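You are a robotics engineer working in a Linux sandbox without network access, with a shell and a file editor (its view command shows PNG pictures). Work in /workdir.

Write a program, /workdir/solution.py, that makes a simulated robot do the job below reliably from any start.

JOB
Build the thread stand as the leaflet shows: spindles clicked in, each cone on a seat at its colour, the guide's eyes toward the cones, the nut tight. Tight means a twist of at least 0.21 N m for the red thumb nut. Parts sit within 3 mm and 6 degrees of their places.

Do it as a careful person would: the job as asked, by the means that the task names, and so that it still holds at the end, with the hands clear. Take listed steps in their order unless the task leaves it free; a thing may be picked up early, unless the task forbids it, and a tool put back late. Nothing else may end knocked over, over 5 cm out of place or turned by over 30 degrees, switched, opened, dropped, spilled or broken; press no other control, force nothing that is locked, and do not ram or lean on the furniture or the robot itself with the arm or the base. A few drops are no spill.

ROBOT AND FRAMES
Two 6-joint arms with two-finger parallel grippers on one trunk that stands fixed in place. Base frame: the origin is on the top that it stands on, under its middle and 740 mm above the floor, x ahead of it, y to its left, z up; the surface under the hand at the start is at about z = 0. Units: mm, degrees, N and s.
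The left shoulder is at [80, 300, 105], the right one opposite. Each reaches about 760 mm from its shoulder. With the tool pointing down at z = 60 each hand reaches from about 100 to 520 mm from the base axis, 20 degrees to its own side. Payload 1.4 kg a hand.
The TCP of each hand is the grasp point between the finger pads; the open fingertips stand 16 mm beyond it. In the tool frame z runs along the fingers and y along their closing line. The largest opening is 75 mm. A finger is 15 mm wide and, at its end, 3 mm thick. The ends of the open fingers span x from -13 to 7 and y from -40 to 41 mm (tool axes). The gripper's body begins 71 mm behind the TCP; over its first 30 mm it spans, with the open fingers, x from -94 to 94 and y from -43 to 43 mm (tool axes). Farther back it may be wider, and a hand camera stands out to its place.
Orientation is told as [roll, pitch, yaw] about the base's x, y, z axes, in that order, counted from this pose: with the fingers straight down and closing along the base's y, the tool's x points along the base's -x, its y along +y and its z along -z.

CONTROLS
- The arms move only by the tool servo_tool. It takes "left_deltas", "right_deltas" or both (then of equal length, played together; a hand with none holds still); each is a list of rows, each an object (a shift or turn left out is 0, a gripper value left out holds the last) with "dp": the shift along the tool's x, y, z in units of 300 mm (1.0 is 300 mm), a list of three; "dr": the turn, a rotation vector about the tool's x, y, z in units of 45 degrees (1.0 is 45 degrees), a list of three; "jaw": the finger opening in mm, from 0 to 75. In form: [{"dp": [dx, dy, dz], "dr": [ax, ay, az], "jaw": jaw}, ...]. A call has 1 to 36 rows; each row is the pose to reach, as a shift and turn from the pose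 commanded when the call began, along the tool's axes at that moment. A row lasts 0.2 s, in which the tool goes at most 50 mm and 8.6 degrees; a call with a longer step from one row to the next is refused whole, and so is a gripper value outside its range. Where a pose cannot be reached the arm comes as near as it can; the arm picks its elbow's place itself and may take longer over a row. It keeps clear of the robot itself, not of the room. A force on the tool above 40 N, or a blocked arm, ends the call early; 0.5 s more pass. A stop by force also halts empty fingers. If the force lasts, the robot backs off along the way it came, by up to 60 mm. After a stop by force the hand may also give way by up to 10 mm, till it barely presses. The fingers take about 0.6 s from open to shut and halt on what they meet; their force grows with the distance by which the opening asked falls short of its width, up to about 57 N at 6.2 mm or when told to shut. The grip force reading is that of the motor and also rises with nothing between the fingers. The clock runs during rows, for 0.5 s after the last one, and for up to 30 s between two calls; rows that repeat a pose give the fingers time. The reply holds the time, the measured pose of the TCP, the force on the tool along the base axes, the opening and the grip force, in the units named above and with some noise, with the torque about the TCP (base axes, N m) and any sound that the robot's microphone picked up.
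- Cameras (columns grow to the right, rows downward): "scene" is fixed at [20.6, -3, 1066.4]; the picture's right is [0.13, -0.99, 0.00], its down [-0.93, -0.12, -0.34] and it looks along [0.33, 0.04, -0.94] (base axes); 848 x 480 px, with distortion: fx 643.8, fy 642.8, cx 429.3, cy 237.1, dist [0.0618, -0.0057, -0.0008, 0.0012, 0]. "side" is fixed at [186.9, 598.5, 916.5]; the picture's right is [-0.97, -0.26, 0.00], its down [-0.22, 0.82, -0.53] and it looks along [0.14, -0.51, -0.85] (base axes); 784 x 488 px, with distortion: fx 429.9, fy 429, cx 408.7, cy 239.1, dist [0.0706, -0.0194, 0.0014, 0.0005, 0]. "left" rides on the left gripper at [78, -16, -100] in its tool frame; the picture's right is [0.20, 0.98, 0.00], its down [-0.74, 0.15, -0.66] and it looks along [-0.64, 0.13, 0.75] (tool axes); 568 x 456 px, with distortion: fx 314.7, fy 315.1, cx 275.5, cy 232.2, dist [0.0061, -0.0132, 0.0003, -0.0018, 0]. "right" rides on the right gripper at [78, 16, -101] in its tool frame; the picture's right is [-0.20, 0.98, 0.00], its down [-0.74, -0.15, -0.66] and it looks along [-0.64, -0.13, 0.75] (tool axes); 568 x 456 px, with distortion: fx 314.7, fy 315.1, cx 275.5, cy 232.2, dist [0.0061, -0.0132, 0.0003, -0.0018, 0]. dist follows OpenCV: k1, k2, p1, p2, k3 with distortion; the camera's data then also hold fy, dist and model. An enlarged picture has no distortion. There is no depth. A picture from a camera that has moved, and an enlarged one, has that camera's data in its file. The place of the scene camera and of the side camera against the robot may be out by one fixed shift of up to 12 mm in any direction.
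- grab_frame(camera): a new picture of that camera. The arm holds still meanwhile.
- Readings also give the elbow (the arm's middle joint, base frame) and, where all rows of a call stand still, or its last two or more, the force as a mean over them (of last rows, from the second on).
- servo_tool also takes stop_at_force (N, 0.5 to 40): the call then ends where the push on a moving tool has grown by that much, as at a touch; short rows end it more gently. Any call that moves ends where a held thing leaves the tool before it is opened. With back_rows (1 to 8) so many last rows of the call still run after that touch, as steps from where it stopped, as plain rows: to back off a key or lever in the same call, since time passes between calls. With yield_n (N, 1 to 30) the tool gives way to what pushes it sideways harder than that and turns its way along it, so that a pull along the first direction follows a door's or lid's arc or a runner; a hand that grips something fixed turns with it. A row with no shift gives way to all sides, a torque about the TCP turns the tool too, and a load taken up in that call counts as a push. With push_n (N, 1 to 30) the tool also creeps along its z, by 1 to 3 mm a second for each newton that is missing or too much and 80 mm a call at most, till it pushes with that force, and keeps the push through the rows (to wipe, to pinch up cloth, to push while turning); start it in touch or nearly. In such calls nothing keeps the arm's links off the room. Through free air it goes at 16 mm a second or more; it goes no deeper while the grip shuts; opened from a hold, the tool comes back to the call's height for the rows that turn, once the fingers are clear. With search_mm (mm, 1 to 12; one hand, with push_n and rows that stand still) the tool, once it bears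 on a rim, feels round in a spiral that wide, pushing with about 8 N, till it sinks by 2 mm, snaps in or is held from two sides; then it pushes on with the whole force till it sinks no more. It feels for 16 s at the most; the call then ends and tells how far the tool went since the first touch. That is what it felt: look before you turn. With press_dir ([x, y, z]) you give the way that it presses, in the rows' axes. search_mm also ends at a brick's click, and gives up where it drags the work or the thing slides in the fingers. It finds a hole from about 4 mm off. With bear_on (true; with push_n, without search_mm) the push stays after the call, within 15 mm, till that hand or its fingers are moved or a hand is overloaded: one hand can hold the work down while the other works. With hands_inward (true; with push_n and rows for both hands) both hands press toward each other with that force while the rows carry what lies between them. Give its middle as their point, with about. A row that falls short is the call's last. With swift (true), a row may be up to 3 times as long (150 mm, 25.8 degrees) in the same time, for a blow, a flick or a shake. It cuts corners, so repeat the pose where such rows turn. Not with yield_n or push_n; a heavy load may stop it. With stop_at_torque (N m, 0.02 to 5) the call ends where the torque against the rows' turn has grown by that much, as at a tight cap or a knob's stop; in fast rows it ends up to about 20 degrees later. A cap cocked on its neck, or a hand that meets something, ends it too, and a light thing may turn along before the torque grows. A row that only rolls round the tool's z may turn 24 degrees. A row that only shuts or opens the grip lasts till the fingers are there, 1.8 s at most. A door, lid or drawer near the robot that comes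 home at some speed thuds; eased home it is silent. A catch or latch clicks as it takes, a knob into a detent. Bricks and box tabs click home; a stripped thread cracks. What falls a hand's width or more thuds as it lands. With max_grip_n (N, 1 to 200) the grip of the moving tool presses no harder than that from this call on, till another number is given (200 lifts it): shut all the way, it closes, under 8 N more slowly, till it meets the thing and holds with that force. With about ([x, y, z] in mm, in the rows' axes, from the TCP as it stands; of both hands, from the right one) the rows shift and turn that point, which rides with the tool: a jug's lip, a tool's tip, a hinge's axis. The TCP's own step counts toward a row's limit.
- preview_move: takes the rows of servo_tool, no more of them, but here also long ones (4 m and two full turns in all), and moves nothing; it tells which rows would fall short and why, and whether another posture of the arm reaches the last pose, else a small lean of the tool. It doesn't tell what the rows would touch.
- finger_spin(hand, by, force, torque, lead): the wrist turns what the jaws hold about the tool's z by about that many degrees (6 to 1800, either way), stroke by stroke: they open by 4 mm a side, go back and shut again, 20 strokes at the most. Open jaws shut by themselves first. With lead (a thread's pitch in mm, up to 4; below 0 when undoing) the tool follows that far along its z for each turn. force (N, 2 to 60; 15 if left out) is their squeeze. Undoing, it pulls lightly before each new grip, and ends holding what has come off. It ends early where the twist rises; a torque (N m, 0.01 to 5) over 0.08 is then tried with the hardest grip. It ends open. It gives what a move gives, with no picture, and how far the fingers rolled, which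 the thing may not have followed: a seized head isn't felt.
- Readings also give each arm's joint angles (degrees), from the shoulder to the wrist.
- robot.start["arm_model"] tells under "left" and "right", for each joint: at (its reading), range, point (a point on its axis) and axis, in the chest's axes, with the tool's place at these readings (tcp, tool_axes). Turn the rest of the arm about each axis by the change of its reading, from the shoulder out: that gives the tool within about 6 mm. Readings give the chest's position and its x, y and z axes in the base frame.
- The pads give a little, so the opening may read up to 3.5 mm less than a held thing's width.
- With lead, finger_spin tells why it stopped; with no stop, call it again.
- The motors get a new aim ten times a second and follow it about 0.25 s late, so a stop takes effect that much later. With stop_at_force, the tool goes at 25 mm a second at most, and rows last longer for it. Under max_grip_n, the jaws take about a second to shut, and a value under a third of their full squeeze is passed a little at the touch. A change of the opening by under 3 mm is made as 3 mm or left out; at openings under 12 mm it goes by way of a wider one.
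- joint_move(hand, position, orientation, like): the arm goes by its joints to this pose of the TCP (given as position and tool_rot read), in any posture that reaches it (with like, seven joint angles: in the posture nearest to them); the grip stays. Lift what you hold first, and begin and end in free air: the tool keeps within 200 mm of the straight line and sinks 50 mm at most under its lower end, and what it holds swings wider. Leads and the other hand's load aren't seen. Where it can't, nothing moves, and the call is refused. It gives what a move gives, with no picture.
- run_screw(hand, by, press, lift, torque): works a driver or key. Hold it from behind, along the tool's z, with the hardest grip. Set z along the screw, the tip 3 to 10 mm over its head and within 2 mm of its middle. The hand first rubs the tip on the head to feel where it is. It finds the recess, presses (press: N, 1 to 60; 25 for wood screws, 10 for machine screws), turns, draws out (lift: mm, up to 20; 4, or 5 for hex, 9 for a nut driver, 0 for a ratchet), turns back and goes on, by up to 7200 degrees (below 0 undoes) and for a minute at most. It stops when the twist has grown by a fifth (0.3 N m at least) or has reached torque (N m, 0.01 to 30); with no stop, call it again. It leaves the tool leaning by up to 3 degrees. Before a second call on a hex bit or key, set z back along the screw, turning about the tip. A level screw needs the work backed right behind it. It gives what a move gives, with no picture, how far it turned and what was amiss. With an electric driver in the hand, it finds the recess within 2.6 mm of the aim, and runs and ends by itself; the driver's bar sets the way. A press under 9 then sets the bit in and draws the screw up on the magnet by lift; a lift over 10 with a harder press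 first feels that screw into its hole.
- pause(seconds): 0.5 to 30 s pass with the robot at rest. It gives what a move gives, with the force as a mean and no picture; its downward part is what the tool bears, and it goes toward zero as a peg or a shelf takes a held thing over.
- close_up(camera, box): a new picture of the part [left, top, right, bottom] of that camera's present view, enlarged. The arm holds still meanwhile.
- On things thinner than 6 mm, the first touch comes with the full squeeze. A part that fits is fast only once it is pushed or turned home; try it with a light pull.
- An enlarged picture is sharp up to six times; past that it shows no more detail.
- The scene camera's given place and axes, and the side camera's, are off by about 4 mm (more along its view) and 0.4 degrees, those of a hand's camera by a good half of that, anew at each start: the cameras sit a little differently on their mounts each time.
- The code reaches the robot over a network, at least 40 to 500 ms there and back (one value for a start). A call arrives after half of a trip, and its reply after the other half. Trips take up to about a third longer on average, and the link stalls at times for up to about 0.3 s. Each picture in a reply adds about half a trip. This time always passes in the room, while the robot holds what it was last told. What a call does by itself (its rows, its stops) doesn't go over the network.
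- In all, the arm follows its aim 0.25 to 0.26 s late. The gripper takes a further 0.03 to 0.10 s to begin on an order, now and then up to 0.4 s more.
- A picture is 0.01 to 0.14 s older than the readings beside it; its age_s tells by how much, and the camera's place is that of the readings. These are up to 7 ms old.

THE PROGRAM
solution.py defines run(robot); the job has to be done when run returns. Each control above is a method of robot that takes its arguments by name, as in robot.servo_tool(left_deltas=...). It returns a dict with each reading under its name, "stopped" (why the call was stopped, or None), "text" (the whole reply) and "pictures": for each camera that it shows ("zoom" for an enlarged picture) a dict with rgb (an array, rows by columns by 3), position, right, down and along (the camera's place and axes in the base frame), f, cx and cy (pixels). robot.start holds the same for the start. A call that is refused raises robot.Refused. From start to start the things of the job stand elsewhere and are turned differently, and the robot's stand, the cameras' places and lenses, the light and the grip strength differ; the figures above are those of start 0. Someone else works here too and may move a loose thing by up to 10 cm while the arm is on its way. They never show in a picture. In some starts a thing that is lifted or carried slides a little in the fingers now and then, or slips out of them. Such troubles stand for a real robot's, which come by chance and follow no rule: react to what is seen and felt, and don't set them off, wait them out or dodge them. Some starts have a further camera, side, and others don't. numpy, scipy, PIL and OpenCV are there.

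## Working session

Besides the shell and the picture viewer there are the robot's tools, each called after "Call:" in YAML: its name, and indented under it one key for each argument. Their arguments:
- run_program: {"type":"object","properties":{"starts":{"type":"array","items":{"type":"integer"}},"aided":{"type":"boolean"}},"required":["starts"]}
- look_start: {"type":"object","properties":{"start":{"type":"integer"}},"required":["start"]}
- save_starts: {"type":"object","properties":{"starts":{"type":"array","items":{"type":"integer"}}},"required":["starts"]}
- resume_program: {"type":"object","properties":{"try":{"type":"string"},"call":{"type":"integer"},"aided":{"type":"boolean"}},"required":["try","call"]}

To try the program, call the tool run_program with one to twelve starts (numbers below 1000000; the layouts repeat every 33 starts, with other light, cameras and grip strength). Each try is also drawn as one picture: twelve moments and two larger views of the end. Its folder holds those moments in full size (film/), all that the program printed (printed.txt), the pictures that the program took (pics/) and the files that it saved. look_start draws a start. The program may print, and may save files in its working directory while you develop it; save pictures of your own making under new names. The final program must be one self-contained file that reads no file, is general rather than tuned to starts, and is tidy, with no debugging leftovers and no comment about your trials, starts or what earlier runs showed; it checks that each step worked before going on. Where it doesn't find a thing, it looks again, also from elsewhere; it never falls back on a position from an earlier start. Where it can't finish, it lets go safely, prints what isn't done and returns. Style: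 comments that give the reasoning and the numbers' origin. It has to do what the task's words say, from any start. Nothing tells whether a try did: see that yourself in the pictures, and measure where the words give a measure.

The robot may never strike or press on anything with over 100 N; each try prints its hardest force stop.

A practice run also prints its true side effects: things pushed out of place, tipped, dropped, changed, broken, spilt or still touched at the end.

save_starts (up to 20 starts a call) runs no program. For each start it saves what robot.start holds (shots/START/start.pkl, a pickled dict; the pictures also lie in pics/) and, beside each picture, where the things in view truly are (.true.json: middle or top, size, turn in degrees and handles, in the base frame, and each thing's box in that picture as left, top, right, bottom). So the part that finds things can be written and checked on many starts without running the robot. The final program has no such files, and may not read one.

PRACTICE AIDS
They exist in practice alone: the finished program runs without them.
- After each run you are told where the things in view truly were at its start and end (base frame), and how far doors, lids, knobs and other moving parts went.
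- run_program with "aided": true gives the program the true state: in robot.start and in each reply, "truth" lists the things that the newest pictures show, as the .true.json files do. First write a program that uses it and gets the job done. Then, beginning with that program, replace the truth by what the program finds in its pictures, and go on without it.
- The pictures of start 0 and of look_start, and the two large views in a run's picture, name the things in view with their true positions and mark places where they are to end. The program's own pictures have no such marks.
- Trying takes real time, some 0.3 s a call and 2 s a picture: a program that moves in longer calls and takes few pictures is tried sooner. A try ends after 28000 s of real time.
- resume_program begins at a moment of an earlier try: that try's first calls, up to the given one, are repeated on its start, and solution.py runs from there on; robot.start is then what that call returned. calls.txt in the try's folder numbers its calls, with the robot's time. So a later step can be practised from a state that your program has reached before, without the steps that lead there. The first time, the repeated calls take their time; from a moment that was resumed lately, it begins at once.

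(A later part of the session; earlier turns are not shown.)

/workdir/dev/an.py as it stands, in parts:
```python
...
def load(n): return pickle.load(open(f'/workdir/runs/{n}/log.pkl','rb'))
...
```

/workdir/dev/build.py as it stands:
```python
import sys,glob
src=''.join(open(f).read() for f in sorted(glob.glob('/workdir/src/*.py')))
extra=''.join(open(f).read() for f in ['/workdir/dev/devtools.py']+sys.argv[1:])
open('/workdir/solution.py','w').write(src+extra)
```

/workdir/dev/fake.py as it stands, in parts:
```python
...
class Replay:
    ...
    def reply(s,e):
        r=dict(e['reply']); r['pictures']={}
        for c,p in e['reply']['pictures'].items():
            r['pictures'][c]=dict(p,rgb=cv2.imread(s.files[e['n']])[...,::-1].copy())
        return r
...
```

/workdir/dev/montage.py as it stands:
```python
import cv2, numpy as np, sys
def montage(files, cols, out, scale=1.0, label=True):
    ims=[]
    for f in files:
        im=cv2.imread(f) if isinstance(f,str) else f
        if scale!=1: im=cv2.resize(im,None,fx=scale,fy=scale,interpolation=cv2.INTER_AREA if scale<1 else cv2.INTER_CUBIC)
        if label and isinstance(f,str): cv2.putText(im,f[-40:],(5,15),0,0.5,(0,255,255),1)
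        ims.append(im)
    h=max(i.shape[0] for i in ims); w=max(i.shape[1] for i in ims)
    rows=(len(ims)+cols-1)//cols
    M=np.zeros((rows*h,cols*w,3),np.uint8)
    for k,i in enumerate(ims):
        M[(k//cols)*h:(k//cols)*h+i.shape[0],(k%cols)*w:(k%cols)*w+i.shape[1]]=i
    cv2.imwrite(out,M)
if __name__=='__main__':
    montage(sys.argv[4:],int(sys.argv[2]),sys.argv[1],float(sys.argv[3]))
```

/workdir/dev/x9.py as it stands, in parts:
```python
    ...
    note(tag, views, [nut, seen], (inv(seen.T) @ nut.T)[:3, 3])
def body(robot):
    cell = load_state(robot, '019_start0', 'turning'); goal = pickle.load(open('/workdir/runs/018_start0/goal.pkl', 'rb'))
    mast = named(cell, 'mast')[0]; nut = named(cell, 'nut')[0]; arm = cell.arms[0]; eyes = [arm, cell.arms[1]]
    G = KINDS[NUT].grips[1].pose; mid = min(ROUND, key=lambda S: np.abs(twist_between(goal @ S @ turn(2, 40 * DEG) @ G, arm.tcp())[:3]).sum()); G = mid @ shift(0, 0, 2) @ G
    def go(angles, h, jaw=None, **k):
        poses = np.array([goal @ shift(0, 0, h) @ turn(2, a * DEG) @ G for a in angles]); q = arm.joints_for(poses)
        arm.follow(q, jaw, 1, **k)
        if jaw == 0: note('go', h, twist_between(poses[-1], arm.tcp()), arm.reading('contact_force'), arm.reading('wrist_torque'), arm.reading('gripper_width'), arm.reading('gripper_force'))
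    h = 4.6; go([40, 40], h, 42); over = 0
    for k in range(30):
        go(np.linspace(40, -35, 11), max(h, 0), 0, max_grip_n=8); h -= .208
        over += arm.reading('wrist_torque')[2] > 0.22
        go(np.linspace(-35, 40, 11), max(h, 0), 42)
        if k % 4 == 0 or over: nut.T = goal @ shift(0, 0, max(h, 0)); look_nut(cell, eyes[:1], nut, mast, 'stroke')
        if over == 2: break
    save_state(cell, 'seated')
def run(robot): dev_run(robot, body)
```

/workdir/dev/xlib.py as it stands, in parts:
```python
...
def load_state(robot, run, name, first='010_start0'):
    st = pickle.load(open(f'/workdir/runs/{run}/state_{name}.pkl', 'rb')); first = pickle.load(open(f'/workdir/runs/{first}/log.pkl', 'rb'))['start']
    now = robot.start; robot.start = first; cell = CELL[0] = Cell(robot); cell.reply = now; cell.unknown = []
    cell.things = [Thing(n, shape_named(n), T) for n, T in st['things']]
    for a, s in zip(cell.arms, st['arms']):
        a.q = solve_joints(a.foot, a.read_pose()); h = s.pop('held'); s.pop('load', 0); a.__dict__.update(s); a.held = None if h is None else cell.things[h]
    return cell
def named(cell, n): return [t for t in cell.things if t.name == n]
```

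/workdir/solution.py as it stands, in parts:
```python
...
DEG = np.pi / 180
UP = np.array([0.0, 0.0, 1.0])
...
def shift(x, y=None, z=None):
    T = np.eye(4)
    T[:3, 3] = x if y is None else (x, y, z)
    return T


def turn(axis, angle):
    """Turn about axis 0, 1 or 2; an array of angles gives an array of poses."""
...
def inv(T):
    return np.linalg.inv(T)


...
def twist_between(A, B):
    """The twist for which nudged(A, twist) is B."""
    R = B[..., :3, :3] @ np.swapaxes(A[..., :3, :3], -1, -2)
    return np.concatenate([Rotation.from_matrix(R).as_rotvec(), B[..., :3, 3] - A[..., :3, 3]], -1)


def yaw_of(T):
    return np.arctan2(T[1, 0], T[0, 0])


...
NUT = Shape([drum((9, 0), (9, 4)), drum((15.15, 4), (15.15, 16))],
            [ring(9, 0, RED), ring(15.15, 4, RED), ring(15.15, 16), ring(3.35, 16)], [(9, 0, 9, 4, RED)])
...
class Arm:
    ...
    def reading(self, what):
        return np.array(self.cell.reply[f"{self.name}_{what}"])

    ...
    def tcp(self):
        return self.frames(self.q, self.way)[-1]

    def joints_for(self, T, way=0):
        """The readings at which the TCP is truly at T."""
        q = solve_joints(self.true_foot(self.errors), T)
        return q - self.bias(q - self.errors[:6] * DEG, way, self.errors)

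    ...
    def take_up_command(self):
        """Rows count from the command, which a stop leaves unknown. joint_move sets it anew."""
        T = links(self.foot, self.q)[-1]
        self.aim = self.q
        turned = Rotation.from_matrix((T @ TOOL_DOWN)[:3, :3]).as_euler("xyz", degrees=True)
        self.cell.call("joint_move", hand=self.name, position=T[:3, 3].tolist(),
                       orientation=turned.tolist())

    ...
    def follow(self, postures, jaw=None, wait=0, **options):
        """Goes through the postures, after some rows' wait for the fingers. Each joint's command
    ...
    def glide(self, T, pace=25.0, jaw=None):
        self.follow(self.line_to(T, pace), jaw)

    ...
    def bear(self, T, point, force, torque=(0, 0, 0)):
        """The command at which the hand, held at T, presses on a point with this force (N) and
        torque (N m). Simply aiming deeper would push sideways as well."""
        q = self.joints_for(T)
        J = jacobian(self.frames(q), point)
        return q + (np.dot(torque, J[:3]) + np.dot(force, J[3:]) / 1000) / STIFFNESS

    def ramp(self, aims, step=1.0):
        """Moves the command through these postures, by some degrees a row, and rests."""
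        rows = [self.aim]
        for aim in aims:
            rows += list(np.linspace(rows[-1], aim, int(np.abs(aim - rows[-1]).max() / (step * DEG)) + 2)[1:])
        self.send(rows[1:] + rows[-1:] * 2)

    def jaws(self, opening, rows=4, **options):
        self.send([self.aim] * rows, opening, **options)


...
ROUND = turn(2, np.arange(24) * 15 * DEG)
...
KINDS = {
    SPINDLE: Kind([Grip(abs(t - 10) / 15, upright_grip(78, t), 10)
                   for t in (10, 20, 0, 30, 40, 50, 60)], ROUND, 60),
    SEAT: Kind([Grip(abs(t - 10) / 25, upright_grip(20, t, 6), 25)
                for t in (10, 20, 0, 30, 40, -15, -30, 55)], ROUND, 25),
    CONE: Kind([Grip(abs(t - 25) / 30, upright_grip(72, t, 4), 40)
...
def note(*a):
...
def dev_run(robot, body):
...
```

```bash
cd /workdir; python3 - <<'EOF'
p='dev/x9.py'; s=open(p).read()
a=s.index('def body')
s=s[:a]+'''def body(robot):
    cell = load_state(robot, '019_start0', 'turning'); goal = pickle.load(open('/workdir/runs/018_start0/goal.pkl', 'rb'))
    mast = named(cell, 'mast')[0]; nut = named(cell, 'nut')[0]; arm = cell.arms[0]; eyes = [arm, cell.arms[1]]; base = cell.things[0]; bar = named(cell, 'bar')[0]
    arm.take_up_command()
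    G = KINDS[NUT].grips[1].pose; mid = min(ROUND, key=lambda S: np.abs(twist_between(goal @ S @ turn(2, 40 * DEG) @ G, arm.tcp())[:3]).sum()); G = mid @ shift(0, 0, 2) @ G
    arm.glide(goal @ turn(2, 30 * DEG) @ G); arm.jaws(0, 6, max_grip_n=60); arm.ramp([arm.q])
    def az(): return yaw_of(inv(goal) @ arm.tcp() @ inv(G))
    note('start', az() / DEG, arm.reading('contact_force'), arm.reading('wrist_torque'), arm.reading('gripper_width'), arm.reading('gripper_force'))
    for tq in (.1, .2, .2, .3, .3, .3, .4, .4, .4, .5, .5, .5, .6, .6, .7, .7, .8, .8, 1, 1, 1.2, 1.2, 1.5, 1.5):
        T = goal @ turn(2, az()) @ G
        arm.ramp([arm.bear(T, goal[:3, 3], (0, 0, 0), -tq * UP)], .5)
        note('tq', tq, az() / DEG, (arm.tcp() @ inv(G))[:3, 3] - goal[:3, 3], arm.reading('contact_force'), arm.reading('wrist_torque'), arm.reading('gripper_width'))
        if az() < -35 * DEG: break
    arm.ramp([arm.q]); arm.jaws(42)
def run(robot): dev_run(robot, body)
'''
open(p,'w').write(s)
EOF
python3 dev/build.py dev/xlib.py dev/x9.py; python3 -m py_compile solution.py; tail -6 runs/020_start0/calls.txt
```

```text
509 1108.5 s servo_tool
510 1108.7 s close_up
511 1114.4 s servo_tool
512 1118.0 s servo_tool
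513 1122.2 s servo_tool
514 1123.1 s joint_move
```

Call:
resume_program:
  try: "020_start0"
  call: 509

```text
start 0: the program ran to its end; ended at 1163 s after 30 calls; force stops 0; side effects: none; picture: runs/021_start0/film.png
truly, at the start (base frame, mm): thread stand base middle [357.0, 2.0, 20.0], turned -89.0 degrees; grey cone seat middle [178.0, -227.0, 17.0], turned 94.0 degrees; teal thread cone middle [331.0, 472.0, 50.0], turned -114.0 degrees; grey cone seat middle [260.0, -235.0, 17.0], turned -137.0 degrees; pink thread cone middle [358.0, 299.0, 50.0], turned -67.0 degrees; grey cone seat middle [232.0, -405.0, 17.0], turned 169.0 degrees; yellow thread cone middle [191.0, 31.0, 50.0], turned 11.0 degrees; grey cone seat middle [435.0, -250.0, 17.0], turned 90.0 degrees; purple thread cone middle [332.0, 385.0, 50.0], turned 79.0 degrees; grey cone seat middle [328.0, -360.0, 17.0], turned 111.0 degrees; black thread cone middle [240.0, 336.0, 50.0], turned -149.0 degrees; square mast middle [485.0, -415.0, 104.0], turned -90.0 degrees; thread guide bar middle [487.0, 250.0, 20.0], turned -90.0 degrees; steel spindle middle [485.0, -205.0, 57.0], turned 90.0 degrees; steel spindle middle [485.0, -247.0, 57.0], turned 90.0 degrees; steel spindle middle [485.0, -289.0, 57.0], turned 90.0 degrees
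truly, at the end (base frame, mm): thread stand base middle [357.0, 2.0, 20.0], turned -89.0 degrees; grey cone seat middle [331.0, 146.0, 38.0], turned 137.0 degrees; teal thread cone middle [330.0, 146.0, 75.0], turned -179.0 degrees; grey cone seat middle [333.0, 73.0, 38.0], turned -74.0 degrees; pink thread cone middle [333.0, 74.0, 75.0], turned -131.0 degrees; grey cone seat middle [232.0, -405.0, 17.0], turned 169.0 degrees; yellow thread cone middle [191.0, 31.0, 50.0], turned 11.0 degrees; grey cone seat middle [435.0, -250.0, 17.0], turned 90.0 degrees; purple thread cone middle [332.0, 385.0, 50.0], turned 79.0 degrees; black thread cone middle [240.0, 336.0, 50.0], turned -149.0 degrees; square mast middle [397.0, 3.0, 103.0], turned -92.0 degrees; thread guide bar middle [384.0, 4.0, 177.0], turned -96.0 degrees; steel spindle middle [335.0, 1.0, 55.0], turned 121.0 degrees; steel spindle middle [485.0, -373.0, 57.0], turned 90.0 degrees; red thumb nut middle [397.0, 3.0, 191.0], turned 92.0 degrees; leaflet middle [660.0, 76.0, 133.0], turned -94.0 degrees
calls 30 clock 1163 real 92 cpu 0
```

```bash
cd /workdir; grep -v "^  " runs/021_start0/notes.txt | cut -c1-190; cat runs/021_start0/printed.txt | tail -5 | cut -c1-300
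```

```text
[4] start 29.89 [ 0.4 -0.6 -0.2] [-0.03  0.    0.04] 28.7 57.5
[5] tq 0.10 29.79 [-0.53 -0.75 -1.92] [-2.7  2.  -0.6] [-0.02 -0.1   0.03] 28.7
[6] tq 0.20 29.59 [-0.53 -0.8  -1.82] [ 1.4 -2.3  1.9] [-0.05 -0.01  0.12] 28.7
[7] tq 0.20 29.45 [-0.66 -0.95 -1.82] [ 2.2 -1.   1.2] [-0.05  0.01  0.11] 28.7
[8] tq 0.30 29.14 [-0.75 -1.1  -1.71] [ 0.7 -0.5  0.5] [-0.14 -0.08  0.15] 28.7
[9] tq 0.30 28.98 [-0.8  -1.1  -1.81] [ 0.8 -0.4  0.6] [-0.12  0.04  0.16] 28.7
[10] tq 0.30 28.62 [-0.87 -1.41 -1.83] [ 2.3 -1.3  1.5] [-0.15  0.03  0.2 ] 28.7
[11] tq 0.40 28.17 [-1.4  -1.7  -1.83] [ 1.  -1.2  0.3] [-0.13 -0.01  0.23] 28.7
[12] tq 0.40 27.73 [-1.66 -1.98 -1.81] [ 2.7 -4.   3.3] [-0.21  0.03  0.24] 28.7
[13] tq 0.40 27.37 [-1.92 -2.24 -1.81] [ 2.5 -3.2  4.2] [-0.15  0.05  0.27] 28.7
[14] tq 0.50 26.77 [-2.17 -2.2  -1.94] [ 2.8 -2.4  2.2] [-0.17  0.06  0.28] 28.7
[15] tq 0.50 26.36 [-2.17 -2.27 -1.92] [-1.3  1.3  1. ] [-0.24  0.02  0.33] 28.7
[16] tq 0.50 25.79 [-2.22 -2.06 -1.95] [ 1.5 -2.2  1.6] [-0.13  0.04  0.26] 28.7
[17] tq 0.60 24.80 [-2.09 -2.23 -1.92] [ 3.5 -3.2  3.6] [-0.16  0.07  0.3 ] 28.7
[18] tq 0.60 23.93 [-2.37 -2.32 -1.94] [ 3.7 -3.1  3.7] [-0.15  0.08  0.32] 28.7
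[19] tq 0.70 22.62 [-2.33 -2.57 -1.92] [ 2.7 -3.3  4.3] [-0.15  0.09  0.32] 28.7
[20] tq 0.70 21.35 [-2.31 -2.67 -1.96] [ 2.2 -2.7  2.7] [-0.23  0.09  0.34] 28.7
[21] tq 0.80 19.78 [-2.76 -2.89 -1.97] [ 2.7 -1.   0.5] [-0.18  0.09  0.37] 28.7
[22] tq 0.80 18.23 [-2.83 -2.77 -1.87] [ 3.4 -2.2  3.3] [-0.17  0.12  0.37] 28.7
[23] tq 1 15.79 [-2.9  -3.18 -1.86] [ 2.9 -2.3  4.3] [-0.22  0.13  0.41] 28.7
[24] tq 1 13.25 [-3.06 -2.79 -1.87] [ 4.5 -2.4  3.7] [-0.19  0.15  0.49] 28.7
[25] tq 1.20 10.17 [-3.23 -2.89 -1.88] [ 2.8 -2.8  3.7] [-0.11  0.18  0.53] 28.7
[26] tq 1.20 7.50 [-3.42 -3.14 -1.9 ] [ 1.9 -0.2  1.4] [-0.17  0.15  0.54] 28.7
[27] tq 1.50 3.39 [-3.64 -3.5  -1.9 ] [ 3.3 -2.6  3.6] [-0.19  0.18  0.58] 28.7
[28] tq 1.50 -1.13 [-3.26 -3.22 -1.9 ] [ 3.2 -0.3  1.9] [-0.19  0.12  0.58] 28.7
calls 30 clock 1163 real 92 cpu 0
```

```bash
cd /workdir; python3 - <<'EOF'
p='dev/x9.py'; s=open(p).read()
a=s.index('    arm.glide(goal @ turn(2, 30'); b=s.index('def run(')
s=s[:a]+'''    def az(): return yaw_of(inv(goal) @ arm.tcp() @ inv(G))
    def go(angles, jaw, **k):
        arm.follow(arm.joints_for(goal @ turn(2, np.array(angles) * DEG) @ G), jaw, 1, **k)
        note('tq', az() / DEG, (arm.tcp() @ inv(G))[:3, 3] - goal[:3, 3], arm.reading('contact_force'), arm.reading('wrist_torque'), arm.reading('gripper_width'))
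    for rep in range(2):
        go(np.linspace(az() / DEG, 44 - 10, 8), 42); arm.jaws(0, 6, max_grip_n=60)
        for a in range(34, -35, -10):
            go(np.linspace(a, a - 10, 4), 0)
            if 'heard' in cell.reply['text']: break
        arm.ramp([arm.q]); arm.jaws(42)
        if any('heard' in l for l in LINES): break
'''+s[b:]
open(p,'w').write(s)
EOF
python3 dev/build.py dev/xlib.py dev/x9.py; python3 -m py_compile solution.py; tail -1 runs/021_start0/calls.txt
```

```text
539 1163.3 s servo_tool
```

Call:
resume_program:
  try: "021_start0"
  call: 539

```text
start 0: the program ran to its end; ended at 1211 s after 23 calls; force stops 0; side effects: cone nut is still touched; picture: runs/022_start0/film.png
truly, at the start (base frame, mm): thread stand base middle [357.0, 2.0, 20.0], turned -89.0 degrees; grey cone seat middle [178.0, -227.0, 17.0], turned 94.0 degrees; teal thread cone middle [331.0, 472.0, 50.0], turned -114.0 degrees; grey cone seat middle [260.0, -235.0, 17.0], turned -137.0 degrees; pink thread cone middle [358.0, 299.0, 50.0], turned -67.0 degrees; grey cone seat middle [232.0, -405.0, 17.0], turned 169.0 degrees; yellow thread cone middle [191.0, 31.0, 50.0], turned 11.0 degrees; grey cone seat middle [435.0, -250.0, 17.0], turned 90.0 degrees; purple thread cone middle [332.0, 385.0, 50.0], turned 79.0 degrees; grey cone seat middle [328.0, -360.0, 17.0], turned 111.0 degrees; black thread cone middle [240.0, 336.0, 50.0], turned -149.0 degrees; square mast middle [485.0, -415.0, 104.0], turned -90.0 degrees; thread guide bar middle [487.0, 250.0, 20.0], turned -90.0 degrees; steel spindle middle [485.0, -205.0, 57.0], turned 90.0 degrees; steel spindle middle [485.0, -247.0, 57.0], turned 90.0 degrees; steel spindle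 middle [485.0, -289.0, 57.0], turned 90.0 degrees
truly, at the end (base frame, mm): thread stand base middle [357.0, 2.0, 20.0], turned -89.0 degrees; grey cone seat middle [331.0, 146.0, 38.0], turned 137.0 degrees; teal thread cone middle [330.0, 146.0, 75.0], turned -179.0 degrees; grey cone seat middle [333.0, 73.0, 38.0], turned -74.0 degrees; pink thread cone middle [333.0, 74.0, 75.0], turned -131.0 degrees; grey cone seat middle [232.0, -405.0, 17.0], turned 169.0 degrees; yellow thread cone middle [191.0, 31.0, 50.0], turned 11.0 degrees; grey cone seat middle [435.0, -250.0, 17.0], turned 90.0 degrees; purple thread cone middle [332.0, 385.0, 50.0], turned 79.0 degrees; grey cone seat middle [328.0, -360.0, 17.0], turned 111.0 degrees; black thread cone middle [240.0, 336.0, 50.0], turned -149.0 degrees; square mast middle [397.0, 3.0, 103.0], turned -89.0 degrees; thread guide bar middle [384.0, 3.0, 177.0], turned -93.0 degrees; steel spindle middle [335.0, 1.0, 55.0], turned 121.0 degrees; steel spindle middle [485.0, -331.0, 57.0], turned 90.0 degrees; steel spindle middle [485.0, -373.0, 57.0], turned 90.0 degrees
calls 23 clock 1211 real 85 cpu 0
```

```bash
cd /workdir; grep -v "^  " runs/022_start0/notes.txt | cut -c1-190
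```

```text
[2] tq 34.01 [-1.96 -0.95  0.15] [-5.2  2.8 -3.5] [-0.01 -0.02  0.09] 41.6
[4] tq 24.40 [-0.13 -2.06  0.76] [-0.2 -1.   0.1] [-0.03  0.    0.13] 26.6
[5] tq 16.45 [ 0.01 -1.12  0.61] [-5.4  1.6  0.5] [ 0.03 -0.09  0.5 ] 26.6
[6] tq 6.65 [ 0.11 -1.09  0.78] [-6.4  1.2  0.5] [ 0.03 -0.23  0.66] 26.6
[7] tq -2.34 [ 1.1  -1.64  0.75] [-8.4  2.   1. ] [ 0.1  -0.23  0.75] 26.6
[8] tq -4.04 [ 9.48 -7.91  1.7 ] [-14.5   7.2  -6.2] [-0.34 -0.58  0.66] 26.9
[9] tq -4.07 [ 9.42 -8.24  1.74] [-13.4   5.4  -6.4] [-0.23 -0.5   0.66] 26.9
[10] tq -4.20 [ 9.17 -8.65  1.79] [-13.4   5.6  -7.5] [-0.26 -0.47  0.61] 26.9
[13] tq 33.99 [ 1.11  0.96 -2.58] [ 4.6 -2.1  3.1] [ 0.04  0.05 -0.07] 42.0
[15] tq 27.22 [ 0.44  0.4  -2.59] [-6.3  1.2  0.8] [ 0.05 -0.32  0.75] 28.3
[16] tq 16.77 [-0.71  2.01 -2.52] [-6.   0.9  0.5] [ 0.12 -0.17  0.64] 28.7
[17] tq 4.30 [-0.49 -0.65 -2.44] [-1.8  0.2  0.4] [ 0.03 -0.08  0.17] 28.0
[18] tq -3.87 [ 0.89 -2.61 -2.29] [-4.6 -0.1 -0.5] [ 0.12 -0.14  0.51] 26.9
[19] tq -4.73 [  9.86 -10.53  -1.47] [-14.2   6.5  -4.8] [-0.35 -0.61  0.46] 26.9
[20] tq -4.74 [  9.86 -10.75  -1.39] [-13.9   6.8  -4. ] [-0.35 -0.55  0.42] 26.9
[21] tq -4.79 [  9.71 -10.82  -1.48] [-9.6  4.1 -1. ] [-0.26 -0.5   0.37] 26.9
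```

```bash
cd /workdir
python3 dev/montage.py dev/m1.png 4 0.45 $(for i in 1 2 3 4 6 7 8 9 10 11 12 13 14 15 16 22; do echo shots/$i/pics/000_scene.png; done)
```

```text
(no output)
```

View /workdir/dev/m1.png

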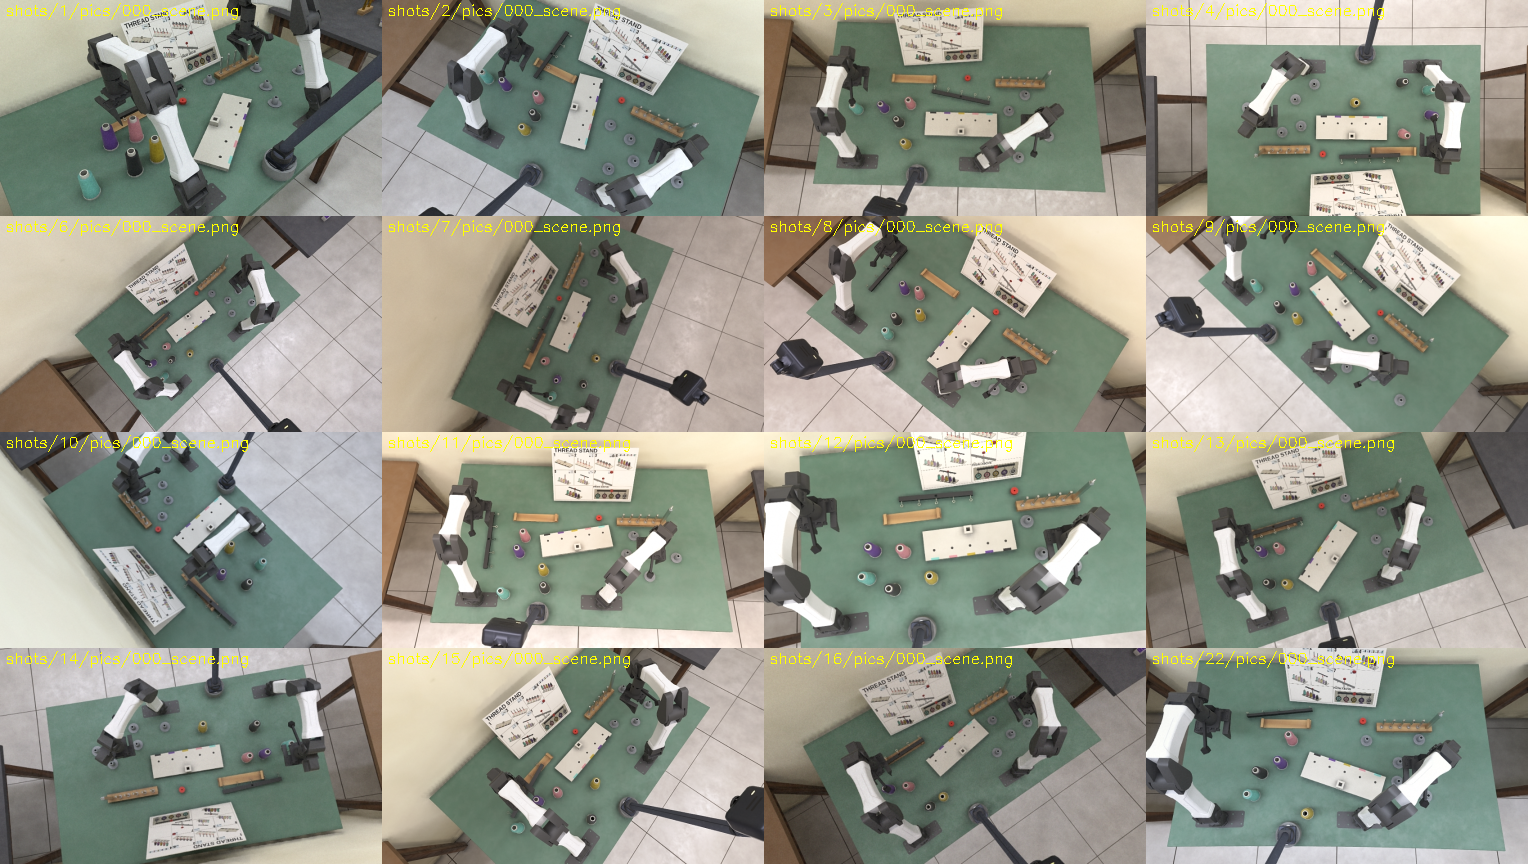

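```bash
cd /workdir; wc -l src/* dev/*.py
```

```text
   142 src/10_geometry.py
   190 src/20_shapes.py
   226 src/30_vision.py
    74 src/40_arm.py
   169 src/45_armclass.py
   210 src/50_cell.py
    89 src/60_calibrate.py
   301 src/70_handling.py
   107 src/80_fitting.py
    14 dev/a5.py
    25 dev/a6.py
     8 dev/an.py
     4 dev/build.py
    23 dev/c1.py
    25 dev/census.py
    15 dev/census2.py
    64 dev/devtools.py
    25 dev/e1.py
    34 dev/e2.py
    35 dev/e2lib.py
    53 dev/fake.py
    17 dev/fakepatch.py
    76 dev/lib0.py
    16 dev/montage.py
    72 dev/off.py
     5 dev/ov.py
    52 dev/t1.py
    18 dev/t2.py
    33 dev/t3.py
    11 dev/t4.py
    27 dev/t5.py
    28 dev/t6.py
    30 dev/t7.py
     5 dev/tf.py
    20 dev/topview.py
    55 dev/vis0.py
    23 dev/x1.py
    22 dev/x2.py
    21 dev/x3.py
    22 dev/x4.py
    18 dev/x5.py
    13 dev/x6.py
    21 dev/x7.py
    26 dev/x8.py
    23 dev/x9.py
    28 dev/xlib.py
  2515 total
```

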